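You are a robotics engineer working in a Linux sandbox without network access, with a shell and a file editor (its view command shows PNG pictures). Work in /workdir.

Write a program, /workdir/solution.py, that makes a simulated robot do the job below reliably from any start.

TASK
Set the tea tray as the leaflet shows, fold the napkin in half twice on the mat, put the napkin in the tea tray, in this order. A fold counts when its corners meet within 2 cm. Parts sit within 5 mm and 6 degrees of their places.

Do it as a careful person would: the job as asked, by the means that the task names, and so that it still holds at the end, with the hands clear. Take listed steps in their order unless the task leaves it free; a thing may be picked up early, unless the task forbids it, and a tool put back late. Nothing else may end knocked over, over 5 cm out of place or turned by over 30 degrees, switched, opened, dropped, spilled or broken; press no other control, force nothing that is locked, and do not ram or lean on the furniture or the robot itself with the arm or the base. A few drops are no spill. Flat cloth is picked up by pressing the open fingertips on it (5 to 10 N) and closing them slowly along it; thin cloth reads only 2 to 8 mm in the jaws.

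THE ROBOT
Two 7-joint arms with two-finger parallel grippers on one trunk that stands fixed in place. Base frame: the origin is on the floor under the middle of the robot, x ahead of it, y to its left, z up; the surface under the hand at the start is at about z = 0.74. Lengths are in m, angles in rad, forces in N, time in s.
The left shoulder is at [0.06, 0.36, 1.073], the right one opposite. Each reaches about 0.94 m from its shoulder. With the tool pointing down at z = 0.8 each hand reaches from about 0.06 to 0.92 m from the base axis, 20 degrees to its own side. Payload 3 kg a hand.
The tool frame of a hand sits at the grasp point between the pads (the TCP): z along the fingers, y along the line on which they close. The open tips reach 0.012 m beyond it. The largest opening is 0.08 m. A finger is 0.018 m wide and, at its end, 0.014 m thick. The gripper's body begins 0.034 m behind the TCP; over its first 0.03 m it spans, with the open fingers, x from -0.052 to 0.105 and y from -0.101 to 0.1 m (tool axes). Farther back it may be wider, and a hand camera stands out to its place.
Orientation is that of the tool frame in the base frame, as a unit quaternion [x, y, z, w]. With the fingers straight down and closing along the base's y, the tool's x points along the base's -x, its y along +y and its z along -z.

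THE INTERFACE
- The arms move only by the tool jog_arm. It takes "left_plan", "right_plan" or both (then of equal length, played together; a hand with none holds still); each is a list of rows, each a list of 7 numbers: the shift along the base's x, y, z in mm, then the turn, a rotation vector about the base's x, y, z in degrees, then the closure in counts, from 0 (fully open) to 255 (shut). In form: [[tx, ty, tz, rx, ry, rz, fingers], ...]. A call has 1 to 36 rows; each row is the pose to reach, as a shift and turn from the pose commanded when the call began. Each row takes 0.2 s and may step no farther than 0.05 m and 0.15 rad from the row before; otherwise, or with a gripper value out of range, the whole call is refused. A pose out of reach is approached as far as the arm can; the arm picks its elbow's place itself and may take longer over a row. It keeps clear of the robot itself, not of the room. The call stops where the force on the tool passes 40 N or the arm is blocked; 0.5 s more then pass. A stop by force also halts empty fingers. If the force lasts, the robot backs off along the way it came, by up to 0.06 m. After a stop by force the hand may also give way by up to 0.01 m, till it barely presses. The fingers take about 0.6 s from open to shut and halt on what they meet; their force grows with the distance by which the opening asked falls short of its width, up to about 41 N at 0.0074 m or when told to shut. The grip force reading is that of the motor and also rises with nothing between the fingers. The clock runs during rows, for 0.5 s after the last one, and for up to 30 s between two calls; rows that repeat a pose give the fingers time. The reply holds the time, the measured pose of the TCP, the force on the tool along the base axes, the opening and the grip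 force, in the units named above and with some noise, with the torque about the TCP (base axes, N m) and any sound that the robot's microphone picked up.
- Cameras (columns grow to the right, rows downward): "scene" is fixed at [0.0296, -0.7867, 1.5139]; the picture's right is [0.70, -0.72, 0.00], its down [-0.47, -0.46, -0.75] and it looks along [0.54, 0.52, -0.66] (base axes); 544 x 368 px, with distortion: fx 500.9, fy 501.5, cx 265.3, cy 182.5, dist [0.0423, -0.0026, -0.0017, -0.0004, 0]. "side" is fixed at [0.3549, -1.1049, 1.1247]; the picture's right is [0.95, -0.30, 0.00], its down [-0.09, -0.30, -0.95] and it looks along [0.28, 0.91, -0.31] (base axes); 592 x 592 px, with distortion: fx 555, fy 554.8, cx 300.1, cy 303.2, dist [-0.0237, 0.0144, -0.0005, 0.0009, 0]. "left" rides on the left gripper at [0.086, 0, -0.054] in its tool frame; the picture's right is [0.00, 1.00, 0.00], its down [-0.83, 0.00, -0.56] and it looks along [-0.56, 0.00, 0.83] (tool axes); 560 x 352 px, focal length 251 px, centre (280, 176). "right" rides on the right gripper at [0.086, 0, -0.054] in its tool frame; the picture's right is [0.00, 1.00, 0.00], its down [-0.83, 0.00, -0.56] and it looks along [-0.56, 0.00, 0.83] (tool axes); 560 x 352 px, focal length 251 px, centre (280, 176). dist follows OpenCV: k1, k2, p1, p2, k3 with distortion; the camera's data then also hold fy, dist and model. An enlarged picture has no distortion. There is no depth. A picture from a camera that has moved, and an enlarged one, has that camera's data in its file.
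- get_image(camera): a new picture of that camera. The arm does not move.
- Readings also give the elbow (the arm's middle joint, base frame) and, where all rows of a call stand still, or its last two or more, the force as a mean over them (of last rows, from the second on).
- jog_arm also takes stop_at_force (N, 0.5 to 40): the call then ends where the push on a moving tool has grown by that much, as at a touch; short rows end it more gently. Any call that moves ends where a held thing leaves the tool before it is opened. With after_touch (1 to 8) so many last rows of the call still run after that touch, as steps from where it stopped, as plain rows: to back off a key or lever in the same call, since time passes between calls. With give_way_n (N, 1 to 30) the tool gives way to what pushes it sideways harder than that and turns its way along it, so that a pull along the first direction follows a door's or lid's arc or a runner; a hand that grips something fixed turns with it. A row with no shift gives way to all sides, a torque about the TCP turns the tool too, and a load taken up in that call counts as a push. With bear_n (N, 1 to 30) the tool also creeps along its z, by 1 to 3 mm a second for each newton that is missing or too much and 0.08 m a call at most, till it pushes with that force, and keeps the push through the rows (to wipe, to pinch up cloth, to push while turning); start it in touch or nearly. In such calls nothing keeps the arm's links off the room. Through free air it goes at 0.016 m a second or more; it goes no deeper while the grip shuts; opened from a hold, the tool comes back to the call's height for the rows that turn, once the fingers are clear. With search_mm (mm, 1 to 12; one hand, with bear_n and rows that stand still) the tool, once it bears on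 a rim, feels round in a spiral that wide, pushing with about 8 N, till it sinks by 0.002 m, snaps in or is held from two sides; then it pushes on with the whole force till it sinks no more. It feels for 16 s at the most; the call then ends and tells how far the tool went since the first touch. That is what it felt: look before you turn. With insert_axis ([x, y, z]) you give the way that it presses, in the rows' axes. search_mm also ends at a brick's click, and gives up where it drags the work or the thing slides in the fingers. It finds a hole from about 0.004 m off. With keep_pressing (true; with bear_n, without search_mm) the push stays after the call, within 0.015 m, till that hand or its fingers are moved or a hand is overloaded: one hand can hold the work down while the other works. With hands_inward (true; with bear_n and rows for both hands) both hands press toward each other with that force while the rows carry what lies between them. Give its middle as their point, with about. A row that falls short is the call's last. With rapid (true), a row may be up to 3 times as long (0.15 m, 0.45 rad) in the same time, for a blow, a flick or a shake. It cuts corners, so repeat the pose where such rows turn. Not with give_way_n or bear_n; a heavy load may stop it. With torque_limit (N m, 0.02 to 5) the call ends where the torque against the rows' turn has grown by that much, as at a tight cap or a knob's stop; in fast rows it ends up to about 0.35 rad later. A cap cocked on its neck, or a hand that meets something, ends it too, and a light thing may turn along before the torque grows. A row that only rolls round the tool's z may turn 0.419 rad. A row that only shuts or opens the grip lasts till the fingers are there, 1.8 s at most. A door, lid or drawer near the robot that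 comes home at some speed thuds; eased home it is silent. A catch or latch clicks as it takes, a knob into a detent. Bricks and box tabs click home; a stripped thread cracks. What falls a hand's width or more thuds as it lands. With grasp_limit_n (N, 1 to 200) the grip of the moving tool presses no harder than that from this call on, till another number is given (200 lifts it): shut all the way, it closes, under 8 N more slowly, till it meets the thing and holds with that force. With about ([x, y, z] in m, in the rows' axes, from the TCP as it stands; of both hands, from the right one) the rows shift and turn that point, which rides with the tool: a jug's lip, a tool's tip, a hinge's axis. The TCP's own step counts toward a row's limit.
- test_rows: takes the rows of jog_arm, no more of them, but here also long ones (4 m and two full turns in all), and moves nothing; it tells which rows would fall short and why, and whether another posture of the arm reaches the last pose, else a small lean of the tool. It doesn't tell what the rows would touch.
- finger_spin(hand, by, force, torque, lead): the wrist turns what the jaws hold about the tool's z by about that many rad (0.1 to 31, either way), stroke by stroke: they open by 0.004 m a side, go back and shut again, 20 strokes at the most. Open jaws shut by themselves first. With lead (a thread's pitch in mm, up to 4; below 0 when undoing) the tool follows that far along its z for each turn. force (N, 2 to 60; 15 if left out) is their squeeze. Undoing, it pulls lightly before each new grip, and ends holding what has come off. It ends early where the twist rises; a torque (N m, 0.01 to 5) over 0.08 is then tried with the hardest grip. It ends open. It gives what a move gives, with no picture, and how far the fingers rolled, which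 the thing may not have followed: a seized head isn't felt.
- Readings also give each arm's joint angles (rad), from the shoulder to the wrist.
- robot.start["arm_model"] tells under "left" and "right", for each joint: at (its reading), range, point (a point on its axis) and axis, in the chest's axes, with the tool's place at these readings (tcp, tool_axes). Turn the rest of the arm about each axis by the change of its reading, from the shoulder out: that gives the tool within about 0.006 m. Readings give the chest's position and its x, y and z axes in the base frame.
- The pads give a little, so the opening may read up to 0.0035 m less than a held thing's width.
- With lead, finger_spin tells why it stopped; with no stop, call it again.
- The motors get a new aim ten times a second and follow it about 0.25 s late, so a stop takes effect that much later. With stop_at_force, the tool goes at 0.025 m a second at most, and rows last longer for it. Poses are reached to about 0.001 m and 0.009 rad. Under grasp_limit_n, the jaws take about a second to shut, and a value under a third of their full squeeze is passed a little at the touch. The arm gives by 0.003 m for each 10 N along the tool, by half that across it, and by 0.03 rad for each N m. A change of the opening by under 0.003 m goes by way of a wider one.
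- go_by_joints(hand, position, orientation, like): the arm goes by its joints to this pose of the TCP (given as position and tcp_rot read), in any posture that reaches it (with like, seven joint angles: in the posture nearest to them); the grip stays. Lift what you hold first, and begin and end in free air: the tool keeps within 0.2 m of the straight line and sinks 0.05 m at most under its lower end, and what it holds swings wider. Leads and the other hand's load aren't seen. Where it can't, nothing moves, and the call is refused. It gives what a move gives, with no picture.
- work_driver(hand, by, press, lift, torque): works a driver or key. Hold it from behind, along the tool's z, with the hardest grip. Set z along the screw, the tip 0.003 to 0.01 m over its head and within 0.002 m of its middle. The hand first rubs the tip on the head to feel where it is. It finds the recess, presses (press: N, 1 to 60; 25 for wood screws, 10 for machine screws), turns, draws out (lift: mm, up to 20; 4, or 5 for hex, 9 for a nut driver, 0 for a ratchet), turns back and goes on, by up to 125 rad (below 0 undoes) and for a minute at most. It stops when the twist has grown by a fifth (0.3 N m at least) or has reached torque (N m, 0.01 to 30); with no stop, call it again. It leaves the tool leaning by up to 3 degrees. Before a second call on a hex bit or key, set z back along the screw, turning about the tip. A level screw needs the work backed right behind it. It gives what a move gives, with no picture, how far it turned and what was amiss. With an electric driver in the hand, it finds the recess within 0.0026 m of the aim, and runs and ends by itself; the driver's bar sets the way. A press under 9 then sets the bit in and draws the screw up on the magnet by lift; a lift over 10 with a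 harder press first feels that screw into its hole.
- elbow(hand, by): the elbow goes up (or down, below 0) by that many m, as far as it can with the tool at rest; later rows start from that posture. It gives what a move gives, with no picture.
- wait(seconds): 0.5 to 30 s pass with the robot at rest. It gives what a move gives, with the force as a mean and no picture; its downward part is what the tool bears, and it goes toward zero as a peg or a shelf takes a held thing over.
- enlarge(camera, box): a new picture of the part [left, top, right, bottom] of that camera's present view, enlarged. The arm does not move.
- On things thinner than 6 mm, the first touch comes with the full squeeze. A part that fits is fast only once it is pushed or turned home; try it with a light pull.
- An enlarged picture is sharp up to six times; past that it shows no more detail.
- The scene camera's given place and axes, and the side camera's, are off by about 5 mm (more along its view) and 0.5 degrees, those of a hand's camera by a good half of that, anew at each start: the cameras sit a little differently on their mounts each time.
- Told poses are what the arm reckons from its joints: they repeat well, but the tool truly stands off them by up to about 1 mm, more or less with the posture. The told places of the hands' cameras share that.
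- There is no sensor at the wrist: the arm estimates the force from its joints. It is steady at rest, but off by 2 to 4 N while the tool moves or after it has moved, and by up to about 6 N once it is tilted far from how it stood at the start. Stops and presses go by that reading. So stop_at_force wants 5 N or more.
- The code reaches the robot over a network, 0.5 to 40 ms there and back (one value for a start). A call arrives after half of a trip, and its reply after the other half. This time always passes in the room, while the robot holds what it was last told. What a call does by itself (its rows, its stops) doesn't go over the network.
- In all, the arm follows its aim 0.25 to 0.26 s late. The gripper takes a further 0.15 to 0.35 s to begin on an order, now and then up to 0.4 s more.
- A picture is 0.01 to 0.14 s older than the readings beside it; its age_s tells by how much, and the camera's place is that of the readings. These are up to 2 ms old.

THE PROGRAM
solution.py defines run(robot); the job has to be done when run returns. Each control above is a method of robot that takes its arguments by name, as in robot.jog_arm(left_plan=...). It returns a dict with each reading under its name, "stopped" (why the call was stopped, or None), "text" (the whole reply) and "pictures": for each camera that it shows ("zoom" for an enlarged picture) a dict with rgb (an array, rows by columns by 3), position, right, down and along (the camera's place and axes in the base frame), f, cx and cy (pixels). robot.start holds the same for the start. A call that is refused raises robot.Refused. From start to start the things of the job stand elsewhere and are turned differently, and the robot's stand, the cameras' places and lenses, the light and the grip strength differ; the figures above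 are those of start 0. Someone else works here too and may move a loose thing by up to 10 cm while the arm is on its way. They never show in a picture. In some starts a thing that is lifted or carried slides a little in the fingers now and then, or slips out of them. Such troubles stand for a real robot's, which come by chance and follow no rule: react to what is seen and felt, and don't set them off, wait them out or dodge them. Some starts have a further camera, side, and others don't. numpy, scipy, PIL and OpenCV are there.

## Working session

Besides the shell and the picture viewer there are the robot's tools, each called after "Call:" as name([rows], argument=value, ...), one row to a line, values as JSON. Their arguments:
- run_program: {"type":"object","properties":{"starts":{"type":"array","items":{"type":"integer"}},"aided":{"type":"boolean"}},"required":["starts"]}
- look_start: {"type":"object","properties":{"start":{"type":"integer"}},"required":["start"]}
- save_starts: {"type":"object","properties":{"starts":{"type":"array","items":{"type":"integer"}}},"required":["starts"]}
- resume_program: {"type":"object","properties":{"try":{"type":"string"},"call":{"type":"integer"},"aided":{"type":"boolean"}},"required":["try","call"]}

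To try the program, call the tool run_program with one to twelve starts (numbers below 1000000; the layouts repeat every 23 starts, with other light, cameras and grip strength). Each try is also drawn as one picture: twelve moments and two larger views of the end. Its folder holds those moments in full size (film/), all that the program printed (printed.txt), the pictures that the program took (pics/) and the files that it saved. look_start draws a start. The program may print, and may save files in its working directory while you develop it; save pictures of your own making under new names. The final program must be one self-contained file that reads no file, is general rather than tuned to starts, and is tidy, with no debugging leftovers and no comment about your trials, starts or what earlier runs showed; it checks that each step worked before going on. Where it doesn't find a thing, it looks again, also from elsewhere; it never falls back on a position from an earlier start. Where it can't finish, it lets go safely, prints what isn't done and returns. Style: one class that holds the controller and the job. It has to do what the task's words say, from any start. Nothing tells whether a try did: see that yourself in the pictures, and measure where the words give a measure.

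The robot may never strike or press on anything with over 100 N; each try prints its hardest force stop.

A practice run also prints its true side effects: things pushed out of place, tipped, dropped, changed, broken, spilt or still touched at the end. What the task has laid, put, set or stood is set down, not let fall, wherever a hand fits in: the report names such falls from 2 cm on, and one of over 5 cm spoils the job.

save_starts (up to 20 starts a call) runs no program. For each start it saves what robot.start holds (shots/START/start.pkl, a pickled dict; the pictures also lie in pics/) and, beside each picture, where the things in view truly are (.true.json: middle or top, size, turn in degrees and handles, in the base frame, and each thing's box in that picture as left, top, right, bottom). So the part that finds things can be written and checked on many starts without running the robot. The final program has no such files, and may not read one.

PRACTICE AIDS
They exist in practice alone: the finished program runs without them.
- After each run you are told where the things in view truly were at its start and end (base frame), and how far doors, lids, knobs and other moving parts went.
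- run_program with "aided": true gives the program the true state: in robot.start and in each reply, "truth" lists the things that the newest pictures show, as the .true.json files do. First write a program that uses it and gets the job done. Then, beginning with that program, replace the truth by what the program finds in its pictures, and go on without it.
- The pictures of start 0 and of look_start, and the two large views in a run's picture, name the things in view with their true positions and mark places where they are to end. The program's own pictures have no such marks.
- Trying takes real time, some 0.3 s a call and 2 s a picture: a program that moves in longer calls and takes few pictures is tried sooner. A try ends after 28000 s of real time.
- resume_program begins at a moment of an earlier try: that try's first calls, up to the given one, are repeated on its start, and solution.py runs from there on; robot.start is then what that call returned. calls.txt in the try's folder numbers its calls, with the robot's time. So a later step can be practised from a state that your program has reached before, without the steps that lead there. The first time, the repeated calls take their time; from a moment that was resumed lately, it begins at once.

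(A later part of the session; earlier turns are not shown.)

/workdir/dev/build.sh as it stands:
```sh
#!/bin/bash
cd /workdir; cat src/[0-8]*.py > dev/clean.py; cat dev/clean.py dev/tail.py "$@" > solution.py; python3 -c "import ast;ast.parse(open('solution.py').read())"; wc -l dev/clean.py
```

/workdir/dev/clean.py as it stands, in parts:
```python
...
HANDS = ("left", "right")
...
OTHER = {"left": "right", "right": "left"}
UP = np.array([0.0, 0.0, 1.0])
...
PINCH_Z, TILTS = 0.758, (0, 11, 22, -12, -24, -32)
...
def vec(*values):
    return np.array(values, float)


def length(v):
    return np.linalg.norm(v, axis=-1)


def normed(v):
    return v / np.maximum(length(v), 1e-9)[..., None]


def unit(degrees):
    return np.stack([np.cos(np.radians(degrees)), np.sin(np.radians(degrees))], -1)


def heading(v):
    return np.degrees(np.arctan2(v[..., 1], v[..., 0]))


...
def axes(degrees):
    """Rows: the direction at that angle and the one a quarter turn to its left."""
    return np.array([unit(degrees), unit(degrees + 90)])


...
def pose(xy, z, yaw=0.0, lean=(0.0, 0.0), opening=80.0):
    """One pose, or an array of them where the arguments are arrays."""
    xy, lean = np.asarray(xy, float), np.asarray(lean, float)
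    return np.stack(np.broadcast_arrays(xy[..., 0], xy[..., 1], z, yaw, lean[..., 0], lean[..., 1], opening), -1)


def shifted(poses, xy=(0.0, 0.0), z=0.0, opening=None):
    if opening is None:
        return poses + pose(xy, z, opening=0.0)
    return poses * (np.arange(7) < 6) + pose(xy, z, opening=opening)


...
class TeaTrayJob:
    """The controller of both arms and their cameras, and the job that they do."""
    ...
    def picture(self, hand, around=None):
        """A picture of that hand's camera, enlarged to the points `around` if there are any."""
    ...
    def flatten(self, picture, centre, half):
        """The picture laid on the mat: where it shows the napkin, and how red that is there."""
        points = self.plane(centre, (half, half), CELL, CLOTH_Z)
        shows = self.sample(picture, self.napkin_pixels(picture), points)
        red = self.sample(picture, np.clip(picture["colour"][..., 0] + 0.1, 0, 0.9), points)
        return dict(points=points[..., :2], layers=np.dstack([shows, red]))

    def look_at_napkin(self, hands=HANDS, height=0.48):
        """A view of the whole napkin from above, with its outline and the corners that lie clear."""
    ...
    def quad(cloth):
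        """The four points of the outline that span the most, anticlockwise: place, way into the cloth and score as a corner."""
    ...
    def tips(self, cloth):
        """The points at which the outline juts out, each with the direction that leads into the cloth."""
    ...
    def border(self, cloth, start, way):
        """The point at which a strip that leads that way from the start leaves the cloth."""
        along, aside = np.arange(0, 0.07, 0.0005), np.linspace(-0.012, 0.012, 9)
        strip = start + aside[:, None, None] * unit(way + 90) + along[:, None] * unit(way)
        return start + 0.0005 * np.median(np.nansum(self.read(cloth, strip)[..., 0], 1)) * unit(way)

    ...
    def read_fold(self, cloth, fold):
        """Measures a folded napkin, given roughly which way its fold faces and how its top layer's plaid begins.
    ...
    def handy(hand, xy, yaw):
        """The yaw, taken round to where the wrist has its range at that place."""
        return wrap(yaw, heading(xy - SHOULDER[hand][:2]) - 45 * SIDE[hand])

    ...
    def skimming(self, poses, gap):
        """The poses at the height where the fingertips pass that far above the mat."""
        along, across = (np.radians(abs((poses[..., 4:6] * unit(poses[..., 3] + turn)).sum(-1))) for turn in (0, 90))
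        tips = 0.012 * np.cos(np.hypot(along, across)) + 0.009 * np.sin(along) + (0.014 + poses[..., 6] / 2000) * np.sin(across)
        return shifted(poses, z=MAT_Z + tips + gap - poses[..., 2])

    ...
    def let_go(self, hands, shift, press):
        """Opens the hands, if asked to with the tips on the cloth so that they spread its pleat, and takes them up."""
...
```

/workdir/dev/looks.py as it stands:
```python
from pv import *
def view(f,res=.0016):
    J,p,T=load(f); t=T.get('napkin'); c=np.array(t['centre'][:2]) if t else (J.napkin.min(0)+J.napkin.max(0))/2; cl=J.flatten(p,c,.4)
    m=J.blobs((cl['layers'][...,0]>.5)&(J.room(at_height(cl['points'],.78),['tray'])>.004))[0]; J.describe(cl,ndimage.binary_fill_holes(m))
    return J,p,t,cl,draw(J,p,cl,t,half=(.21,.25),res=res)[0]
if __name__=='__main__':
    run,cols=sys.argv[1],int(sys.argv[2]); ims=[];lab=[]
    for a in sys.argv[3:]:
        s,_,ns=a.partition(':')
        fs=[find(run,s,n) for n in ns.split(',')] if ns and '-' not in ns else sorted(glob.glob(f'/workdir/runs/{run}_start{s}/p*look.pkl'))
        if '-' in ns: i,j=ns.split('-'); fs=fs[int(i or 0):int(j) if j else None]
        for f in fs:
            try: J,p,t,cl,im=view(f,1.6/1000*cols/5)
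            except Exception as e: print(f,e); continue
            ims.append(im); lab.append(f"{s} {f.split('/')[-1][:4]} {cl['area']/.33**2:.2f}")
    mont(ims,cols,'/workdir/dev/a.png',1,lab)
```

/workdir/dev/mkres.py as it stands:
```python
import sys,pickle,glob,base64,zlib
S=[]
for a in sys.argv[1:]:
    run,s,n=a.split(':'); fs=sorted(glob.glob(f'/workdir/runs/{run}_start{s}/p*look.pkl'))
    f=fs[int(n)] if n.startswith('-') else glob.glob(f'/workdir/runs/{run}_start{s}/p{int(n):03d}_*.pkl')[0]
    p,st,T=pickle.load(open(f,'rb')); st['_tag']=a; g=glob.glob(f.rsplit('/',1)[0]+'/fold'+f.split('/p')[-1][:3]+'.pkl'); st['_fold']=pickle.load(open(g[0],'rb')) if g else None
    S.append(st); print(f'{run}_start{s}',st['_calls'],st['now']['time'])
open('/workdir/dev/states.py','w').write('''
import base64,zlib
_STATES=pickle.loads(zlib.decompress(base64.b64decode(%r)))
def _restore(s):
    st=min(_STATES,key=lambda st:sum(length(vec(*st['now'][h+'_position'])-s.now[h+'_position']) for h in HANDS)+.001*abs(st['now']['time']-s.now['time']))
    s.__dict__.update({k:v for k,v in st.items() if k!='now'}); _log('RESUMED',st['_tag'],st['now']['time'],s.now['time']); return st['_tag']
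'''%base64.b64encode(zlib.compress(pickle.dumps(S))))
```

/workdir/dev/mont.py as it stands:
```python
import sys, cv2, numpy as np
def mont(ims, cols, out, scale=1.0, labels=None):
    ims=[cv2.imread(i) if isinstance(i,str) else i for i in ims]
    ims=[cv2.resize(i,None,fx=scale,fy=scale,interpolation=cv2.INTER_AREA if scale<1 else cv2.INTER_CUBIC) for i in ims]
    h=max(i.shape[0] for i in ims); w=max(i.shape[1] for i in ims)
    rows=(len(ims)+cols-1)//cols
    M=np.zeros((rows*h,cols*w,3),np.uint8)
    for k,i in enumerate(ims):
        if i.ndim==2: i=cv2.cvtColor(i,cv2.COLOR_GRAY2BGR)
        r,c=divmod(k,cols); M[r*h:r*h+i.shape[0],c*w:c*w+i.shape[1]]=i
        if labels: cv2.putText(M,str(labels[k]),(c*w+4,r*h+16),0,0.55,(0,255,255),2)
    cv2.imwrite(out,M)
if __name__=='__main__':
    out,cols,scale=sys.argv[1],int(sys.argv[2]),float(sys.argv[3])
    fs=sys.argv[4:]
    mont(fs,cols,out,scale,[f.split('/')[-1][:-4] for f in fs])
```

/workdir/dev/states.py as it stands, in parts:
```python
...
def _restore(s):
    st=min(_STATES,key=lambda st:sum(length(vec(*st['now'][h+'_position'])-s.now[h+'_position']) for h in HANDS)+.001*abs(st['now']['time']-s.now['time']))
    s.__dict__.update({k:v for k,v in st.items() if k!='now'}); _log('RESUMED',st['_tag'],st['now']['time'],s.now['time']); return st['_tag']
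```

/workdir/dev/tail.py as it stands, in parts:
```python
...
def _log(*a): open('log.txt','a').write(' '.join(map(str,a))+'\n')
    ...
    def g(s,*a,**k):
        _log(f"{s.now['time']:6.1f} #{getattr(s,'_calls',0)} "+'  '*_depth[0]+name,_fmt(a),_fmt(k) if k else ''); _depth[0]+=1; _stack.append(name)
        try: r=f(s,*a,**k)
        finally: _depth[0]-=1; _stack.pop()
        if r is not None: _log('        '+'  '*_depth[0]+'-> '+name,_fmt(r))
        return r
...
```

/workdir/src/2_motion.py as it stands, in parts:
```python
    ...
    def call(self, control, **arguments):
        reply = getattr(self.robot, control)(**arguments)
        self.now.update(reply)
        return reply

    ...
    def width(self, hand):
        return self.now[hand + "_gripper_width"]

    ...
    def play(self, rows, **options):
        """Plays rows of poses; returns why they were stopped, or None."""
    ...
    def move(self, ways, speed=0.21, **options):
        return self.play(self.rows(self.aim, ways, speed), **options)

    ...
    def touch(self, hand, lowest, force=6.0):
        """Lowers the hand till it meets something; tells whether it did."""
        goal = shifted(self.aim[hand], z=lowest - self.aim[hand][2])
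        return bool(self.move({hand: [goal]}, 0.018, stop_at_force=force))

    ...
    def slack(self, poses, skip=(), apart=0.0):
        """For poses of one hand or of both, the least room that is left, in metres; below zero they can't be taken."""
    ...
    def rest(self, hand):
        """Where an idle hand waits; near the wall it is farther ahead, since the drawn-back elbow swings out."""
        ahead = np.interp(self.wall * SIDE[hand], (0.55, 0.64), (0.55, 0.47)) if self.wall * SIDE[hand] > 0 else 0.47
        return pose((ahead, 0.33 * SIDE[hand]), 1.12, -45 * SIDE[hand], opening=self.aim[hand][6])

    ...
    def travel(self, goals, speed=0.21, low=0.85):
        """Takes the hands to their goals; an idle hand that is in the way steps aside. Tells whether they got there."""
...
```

View /workdir/dev/a.png

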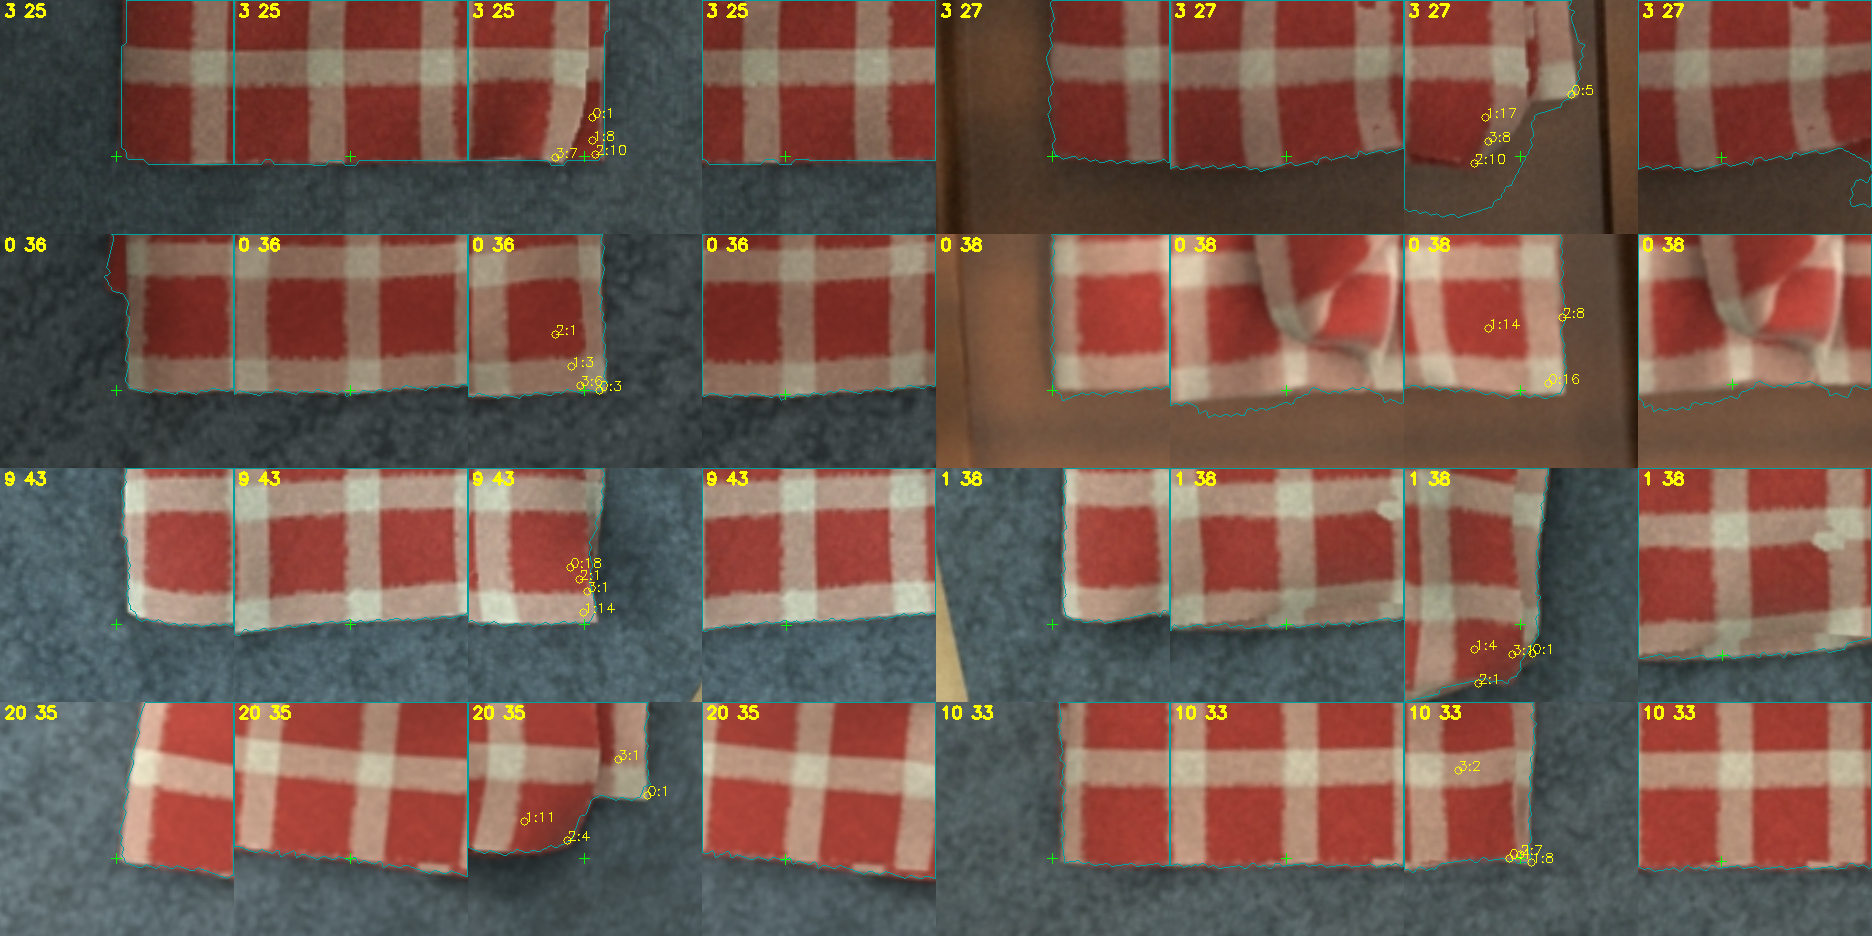

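```bash
cd /workdir; cat > dev/x9.py <<'EOF'
def _shot(s,tag,cams=('scene',),at=None,half=.17):
    for cam in cams:
        if cam in HANDS:
            raw=s.call('get_image',camera=cam)['pictures'][cam]
        else:
            if cam not in _CAM:
                try: _CAM[cam]=s.call('get_image',camera=cam)['pictures'][cam]
                except s.robot.Refused: continue
            c=_CAM[cam]; l=np.array([c['right'],c['down'],c['along']])@(at-vec(*c['position'])); u=l[:2]/l[2]*c['f']+[c['cx'],c['cy']]; r=half/l[2]*c['f']; H,W=np.shape(c['rgb'])[:2]
            raw=s.call('enlarge',camera=cam,box=np.r_[np.maximum(u-r,0),np.minimum(u+r,[W,H])].astype(int).tolist())['pictures']['zoom']
        _V[0]+=1; cv2.imwrite(f'v{_V[0]:02d}_{tag}_{cam}.png',np.asarray(raw['rgb'])[...,::-1])
_CAM={}; _V=[0]
def _corners(tag,facing):
    C=np.array(_T['napkin']['own_corners']); d=max(length(a-b) for a in C for b in C); d2=max(length((a-b)[:2]) for a in C for b in C)
    _log('NOTE',tag,'max3',round(1000*d),'max2',round(1000*d2),np.c_[1000*(C-C.mean(0))[:,:2]@axes(facing).T,1000*(C[:,2]-.743)].round().astype(int).tolist())
def _carry(s,fold,depth,opening,sweep=1.,lean=0,force=7,along=0.,W=False):
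    cloth=s.look_at_napkin(); fold=s.read_fold(cloth,fold) or dict(fold,cloth=cloth); facing=fold['facing']; f=unit(facing); _corners('before',facing)
    nose=s.border(cloth,cloth['inside'].mean(0)+.04*f+along*unit(facing+90),facing)
    hand=s.tray_hand
    yaws=[float(s.handy(hand,nose,facing+(0 if W else 90)+k)) for k in(0,180)]
    P=np.array([pose(nose-(depth if W else depth-opening/2000)*f,PINCH_Z,y,lean*f,opening) for y in yaws]); down=P[np.argmax(s.slack({hand:P}))]
    s.travel({hand:shifted(down,z=.095),OTHER[hand]:s.rest(OTHER[hand])},low=.86)
    near=s.flatten(s.picture(hand),nose,.2); down=shifted(down,s.border(near,nose-.03*f,facing)-nose)
    s.move({hand:[s.skimming(down,.05),s.skimming(down,.014)]},.1); s.touch(hand,s.skimming(down,-.003)[2],5)
    shares=np.r_[0,np.linspace(0,1,10),1,1,1]
    s.play({hand:shifted(s.aim[hand],-shares[:,None]*f*sweep*opening/2000*(not W),opening=(1-shares)*opening)},bear_n=force,insert_axis=[0,0,-1],grasp_limit_n=200)
    w=[s.width(hand)]; g=s.aim[hand].copy(); g[4:6]=0; _corners('shut',facing)
    s.move({hand:[shifted(g,z=.015)]},.03); w.append(s.width(hand)); _shot(s,'up15',[hand])
    L=.165-depth*(not W)
    s.move({hand:[shifted(g,-.06*f,.1),shifted(g,-.17*f,.21)]},.08); w.append(s.width(hand)); _shot(s,'hang',['scene','side'],s.aim[hand][:3]-.08*UP,.14); _corners('hang',facing)
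    s.move({hand:[shifted(g,-.19*f,L+.01),shifted(g,-.13*f,L-.045),shifted(g,-.04*f,.032),shifted(g,0*f,.010)]},.07); w.append(s.width(hand))
    s.let_go([hand],.5*opening/1000*f*(not W),False)
    _log('NOTE trial',depth,opening,sweep,lean,force,along,W,'widths',w)
    return fold
def _run(s):
    _restore(s); fold=s._fold
    for a in TRIALS: fold=_carry(s,fold,*a)
    s.look_at_napkin(); _corners('end',fold['facing'])
TeaTrayJob.run=_run
EOF
python3 dev/mkres.py 062:3:25; echo 'TRIALS=[(.045,58),(.045,58)]' > dev/tr.py; dev/build.sh dev/c1.py dev/states.py dev/x9.py dev/tr.py; cat dev/show.sh
```

```text
062_start3 104 247.3
1709 dev/clean.py
#!/bin/bash
# show.sh cols scale glob : montage of last batch
cd /workdir; n=$(ls runs | tail -1 | cut -d_ -f1); date
python3 - "$@" <<P
import sys,glob; sys.path.insert(0,'dev')
from mont import *
fs=[f for d in sorted(glob.glob('runs/${n}_*'),key=lambda d:int(d.split('start')[1])) for f in sorted(sum([glob.glob(d+'/'+g) for g in sys.argv[3:]],[]))]
ims=[cv2.imread(f) for f in fs]
ims=[cv2.resize(i,None,fx=min(560/i.shape[1],372/i.shape[0]),fy=min(560/i.shape[1],372/i.shape[0]),interpolation=cv2.INTER_AREA) for i in ims]
mont(ims,int(sys.argv[1]),'dev/a.png',float(sys.argv[2]),[f.split('start')[1][:-4] for f in fs])
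P
```

Call:
resume_program(try="062_start3", call=104, aided=true)

```text
start 3: the program ran to its end; ended at 307 s after 37 calls; force stops 0; side effects: none; picture: runs/063_start3/film.png
truly, at the start (base frame, m): tea tray middle [0.44, -0.398, 0.751], turned 165.0 degrees; tea caddy middle [0.376, 0.415, 0.776], turned 141.0 degrees; sugar tin middle [0.282, 0.432, 0.767], turned -170.0 degrees; milk powder tin middle [0.479, 0.425, 0.765], turned -119.0 degrees; enamel cup middle [0.625, 0.362, 0.771], turned 33.0 degrees; napkin middle [0.421, 0.071, 0.76], its own corners [[0.376, 0.168, 0.772], [0.395, 0.063, 0.744], [0.468, 0.043, 0.774], [0.491, 0.142, 0.744]], 24% lying open; tea tray top [0.477, -0.408, 0.746], turned 165.0 degrees; tea tray leaflet middle [0.74, 0.064, 0.873], turned -95.0 degrees
truly, at the end (base frame, m): tea tray middle [0.44, -0.398, 0.751], turned 165.0 degrees; tea caddy middle [0.376, 0.415, 0.776], turned 141.0 degrees; sugar tin middle [0.282, 0.432, 0.767], turned -170.0 degrees; milk powder tin middle [0.479, 0.425, 0.765], turned -119.0 degrees; enamel cup middle [0.625, 0.362, 0.771], turned 33.0 degrees; napkin middle [0.456, 0.071, 0.749], its own corners [[0.381, -0.008, 0.746], [0.372, -0.006, 0.756], [0.363, 0.001, 0.757], [0.408, -0.008, 0.746]], 26% lying open; mat top [0.42, 0.095, 0.743], turned -90.0 degrees; tea tray top [0.477, -0.408, 0.746], turned 165.0 degrees; tea tray leaflet middle [0.74, 0.064, 0.873], turned -95.0 degrees
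```

```bash
cd /workdir; grep -E 'NOTE|Error|stopped' runs/063_start3/log.txt | cut -c1-200; dev/show.sh 4 0.8 'v*.png'; cd dev; cp a.png b.png; python3 looks.py 063 3 3; python3 -c "
import cv2,numpy as np
a,b=cv2.imread('a.png'),cv2.imread('b.png'); w=max(a.shape[1],b.shape[1]); cv2.imwrite('a.png',np.vstack([np.pad(i,((0,0),(0,w-i.shape[1]),(0,0))) for i in(b,a)]))"
```

```text
NOTE before max3 17 max2 16 [[7, -3, 1], [0, -3, 8], [-4, -3, 10], [-4, 9, 7]]
NOTE shut max3 18 max2 16 [[10, -1, 1], [-3, -2, 7], [-6, -4, 9], [-1, 6, 7]]
NOTE hang max3 64 max2 61 [[26, -7, 68], [4, -2, 63], [1, -7, 60], [-30, 17, 86]]
NOTE trial 0.045 58 1.0 0 7 0.0 False widths [0.0041, 0.0033, 0.0033, 0.0033]
NOTE before max3 24 max2 24 [[-5, 1, 1], [-7, -1, 10], [-5, -6, 10], [16, 6, 8]]
NOTE shut max3 29 max2 28 [[-4, 2, 1], [-9, 0, 11], [-7, -5, 11], [19, 3, 7]]
NOTE hang max3 41 max2 25 [[13, -4, 60], [4, -5, 61], [-10, -4, 58], [-7, 12, 92]]
NOTE trial 0.045 58 1.0 0 7 0.0 False widths [0.003, 0.003, 0.003, 0.003]
NOTE end max3 47 max2 46 [[0, -3, 3], [-9, 0, 13], [-18, 7, 14], [27, -4, 3]]
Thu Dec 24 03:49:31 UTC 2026
```

View /workdir/dev/a.png

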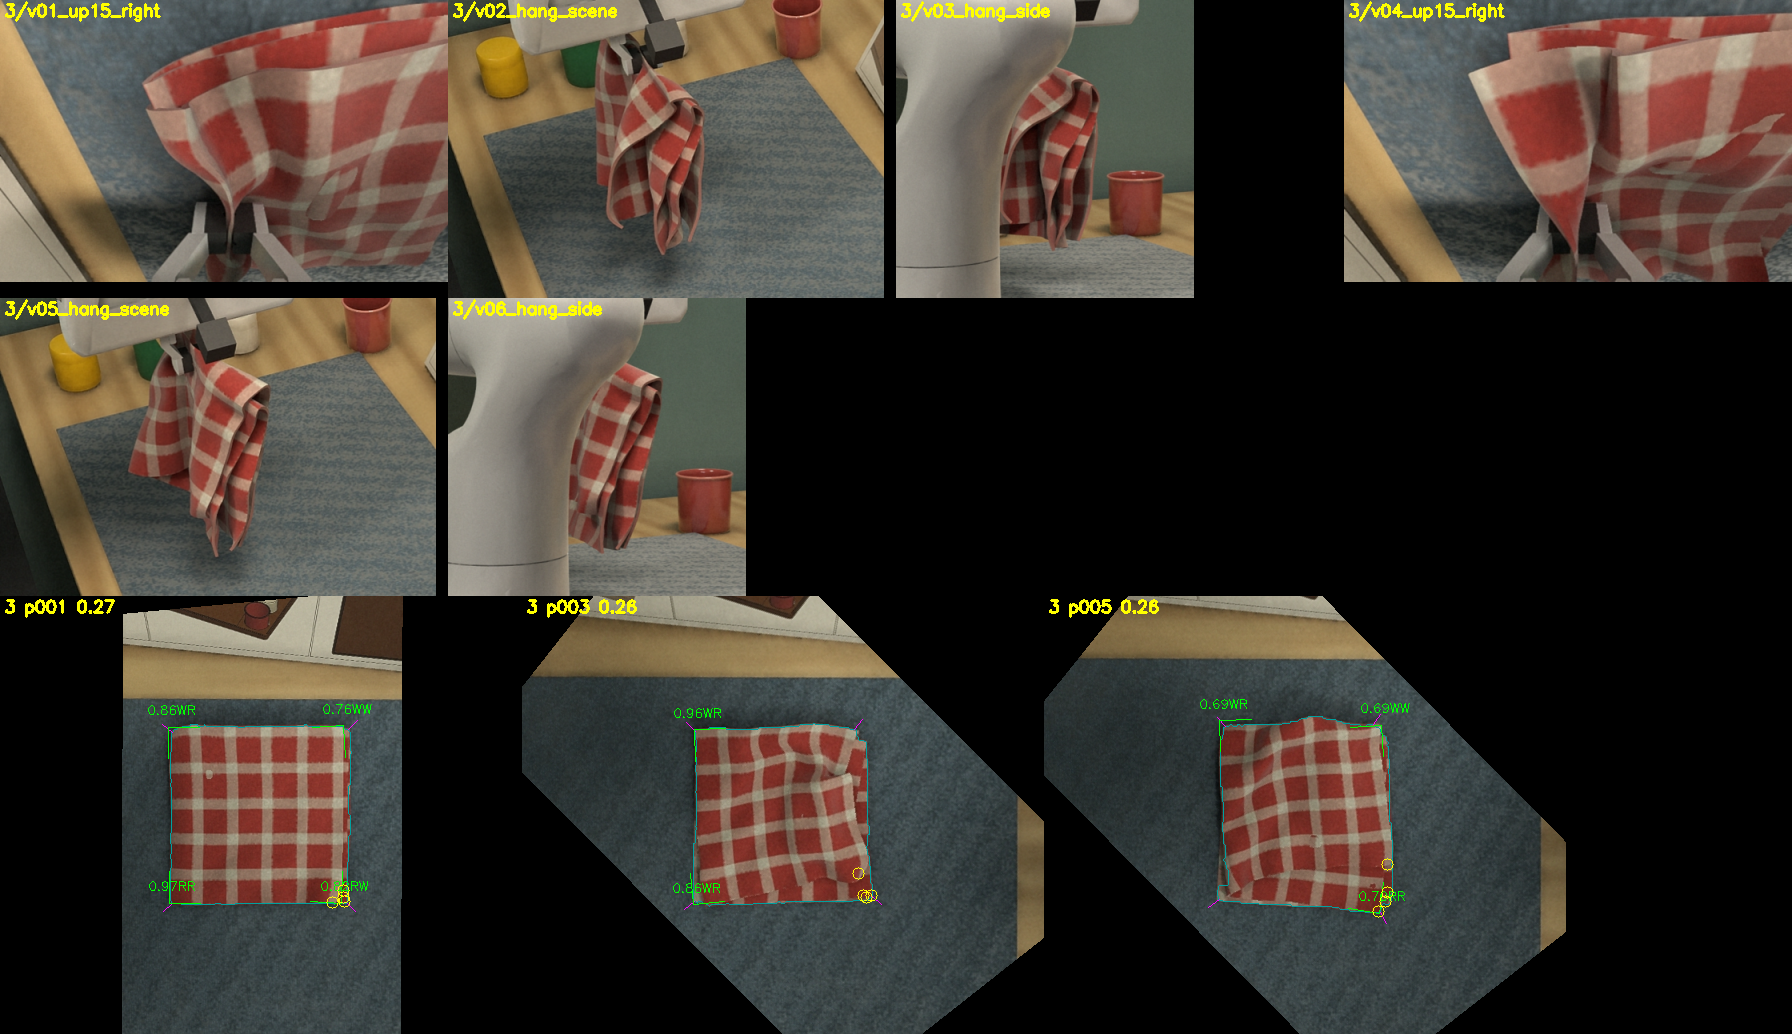

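```bash
cd /workdir; cat >> dev/x9.py <<'EOF'
def _carry4(s,fold,depth,opening,tilt=0,lift=.26,drag=.03,gap=.001):
    cloth=s.look_at_napkin(); tips=np.array([t['at'] for t in s.quad(cloth)]); C=np.array(_T['napkin']['own_corners'])[:,:2].mean(0)
    tip=tips[np.argmin(length(tips-C))]; f=normed(tip-cloth['inside'].mean(0)); facing=float(heading(f)); _corners('before',facing)
    tip=cloth['inside'][np.argmax(cloth['inside']@f)]; tip=C+((tip-C)@f)*f
    P={h:np.array([pose(tip-depth*f,PINCH_Z,float(s.handy(h,tip,facing+k)),-tilt*f,opening) for k in(0,180)]) for h in HANDS}
    hand=s.tray_hand; down=P[hand][np.argmax(s.slack({hand:P[hand]}))]
    s.travel({hand:shifted(down,z=.095),OTHER[hand]:s.rest(OTHER[hand])},low=.86)
    s.move({hand:[s.skimming(down,.05),s.skimming(down,.012)]},.1); s.touch(hand,s.skimming(down,gap)[2],5)
    shares=np.r_[0,np.linspace(0,1,10),1,1,1]
    s.play({hand:shifted(s.aim[hand],opening=(1-shares)*opening)},grasp_limit_n=200)
    w=[s.width(hand)]; g=s.aim[hand].copy(); _corners('shut',facing)
    s.move({hand:[shifted(g,z=.015)]},.03); w.append(s.width(hand)); _shot(s,'up15',[hand])
    L=.233-depth; g[4:6]=0; T=shifted(g,SHIFT)
    s.move({hand:[shifted(g,-.06*f,.12),shifted(g,-.19*f,lift)]},.1); w.append(s.width(hand)); _shot(s,'hang',['scene'],s.aim[hand][:3]-.1*UP,.15); _corners('hang',facing)
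    s.move({hand:[shifted(T,-(L+drag)*f,L+.015),shifted(T,-(L+drag-.08)*f,L-.06)]},.08); _shot(s,'land',['scene'],s.aim[hand][:3]-.08*UP,.15)
    s.move({hand:[shifted(T,-.04*f,.035),shifted(T,0*f,.008)]},.08); w.append(s.width(hand))
    s.let_go([hand],0*f,False)
    _log('NOTE trial4',depth,opening,tilt,'widths',w)
    return dict(fold,facing=facing)
SHIFT=vec(0,0)
def _run(s):
    _restore(s); fold=s._fold
    for fn,*a in TRIALS: fold=fn(s,fold,*a)
    s.look_at_napkin(); _corners('end',fold['facing'])
TeaTrayJob.run=_run
EOF
cat > dev/ex.sh <<'EOF'
#!/bin/bash
cd /workdir; d=$(ls -d runs/* | tail -1); n=$(basename $d | cut -d_ -f1); s=${d##*start}
grep -E 'NOTE|Error|stopped|READ' $d/log.txt | cut -c1-200; dev/show.sh ${1:-4} ${2:-0.7} 'v*.png'; cd dev; cp a.png b.png; python3 looks.py $n ${3:-5} $s; python3 -c "
import cv2,numpy as np
a,b=cv2.imread('a.png'),cv2.imread('b.png'); w=max(a.shape[1],b.shape[1]); cv2.imwrite('a.png',np.vstack([np.pad(i,((0,0),(0,w-i.shape[1]),(0,0))) for i in(b,a)]))"
EOF
chmod +x dev/ex.sh; echo 'TRIALS=[(_carry4,.024,70),(_carry4,.018,60)]' > dev/tr.py; dev/build.sh dev/c1.py dev/states.py dev/x9.py dev/tr.py
```

```text
1709 dev/clean.py
```

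Call:
resume_program(try="062_start3", call=104, aided=true)

```text
start 3: the program ran to its end; ended at 322 s after 36 calls; force stops 1, the hardest at 40 N; side effects: none; picture: runs/064_start3/film.png
truly, at the start (base frame, m): tea tray middle [0.44, -0.398, 0.751], turned 165.0 degrees; tea caddy middle [0.376, 0.415, 0.776], turned 141.0 degrees; sugar tin middle [0.282, 0.432, 0.767], turned -170.0 degrees; milk powder tin middle [0.479, 0.425, 0.765], turned -119.0 degrees; enamel cup middle [0.625, 0.362, 0.771], turned 33.0 degrees; napkin middle [0.421, 0.071, 0.76], its own corners [[0.376, 0.168, 0.772], [0.395, 0.063, 0.744], [0.468, 0.043, 0.774], [0.491, 0.142, 0.744]], 24% lying open; tea tray top [0.477, -0.408, 0.746], turned 165.0 degrees; tea tray leaflet middle [0.74, 0.064, 0.873], turned -95.0 degrees
truly, at the end (base frame, m): tea tray middle [0.44, -0.398, 0.751], turned 165.0 degrees; tea caddy middle [0.376, 0.415, 0.776], turned 141.0 degrees; sugar tin middle [0.282, 0.432, 0.767], turned -170.0 degrees; milk powder tin middle [0.479, 0.425, 0.765], turned -119.0 degrees; enamel cup middle [0.625, 0.362, 0.771], turned 33.0 degrees; napkin middle [0.542, 0.087, 0.752], its own corners [[0.461, -0.01, 0.744], [0.535, 0.011, 0.755], [0.442, -0.027, 0.744], [0.6, 0.014, 0.763]], 29% lying open; mat top [0.42, 0.095, 0.743], turned -90.0 degrees; tea tray top [0.477, -0.408, 0.746], turned 165.0 degrees; tea tray leaflet middle [0.74, 0.064, 0.873], turned -95.0 degrees
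```

```bash
cd /workdir; dev/ex.sh 3 0.8
```

```text
NOTE before max3 17 max2 16 [[-4, 7, 1], [1, 2, 8], [5, 0, 10], [-2, -9, 7]]
          . r[0.4273, 0.0013, 0.7563] F[-0.1, -0.6, 2.8] w0.0522 g0.2 stopped in row 4 (right hand): the force on the tool passed its limit at 40 N (the readings are from after the stop); the commande
NOTE shut max3 10 max2 9 [[-2, 3, 2], [2, -2, 9], [3, 3, 10], [-2, -5, 9]]
NOTE hang max3 317 max2 169 [[78, 3, 2], [33, 32, 13], [-88, -29, 270], [-23, -5, 130]]
NOTE trial4 0.024 70 0 widths [0.0522, 0.0019, 0.0019, 0.0019]
NOTE before max3 174 max2 174 [[40, -22, 3], [-28, 13, 13], [65, -45, 2], [-77, 54, 20]]
NOTE shut max3 160 max2 158 [[40, -30, 0], [-29, 5, 12], [66, -21, 1], [-78, 46, 20]]
NOTE hang max3 161 max2 160 [[41, -29, 1], [-29, 6, 12], [66, -24, 1], [-78, 47, 20]]
NOTE trial4 0.018 60 0 widths [0.0, 0.0, 0.0, 0.0]
NOTE end max3 164 max2 163 [[41, -28, 1], [-28, 7, 12], [66, -28, 1], [-78, 48, 20]]
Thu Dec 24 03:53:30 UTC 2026
```

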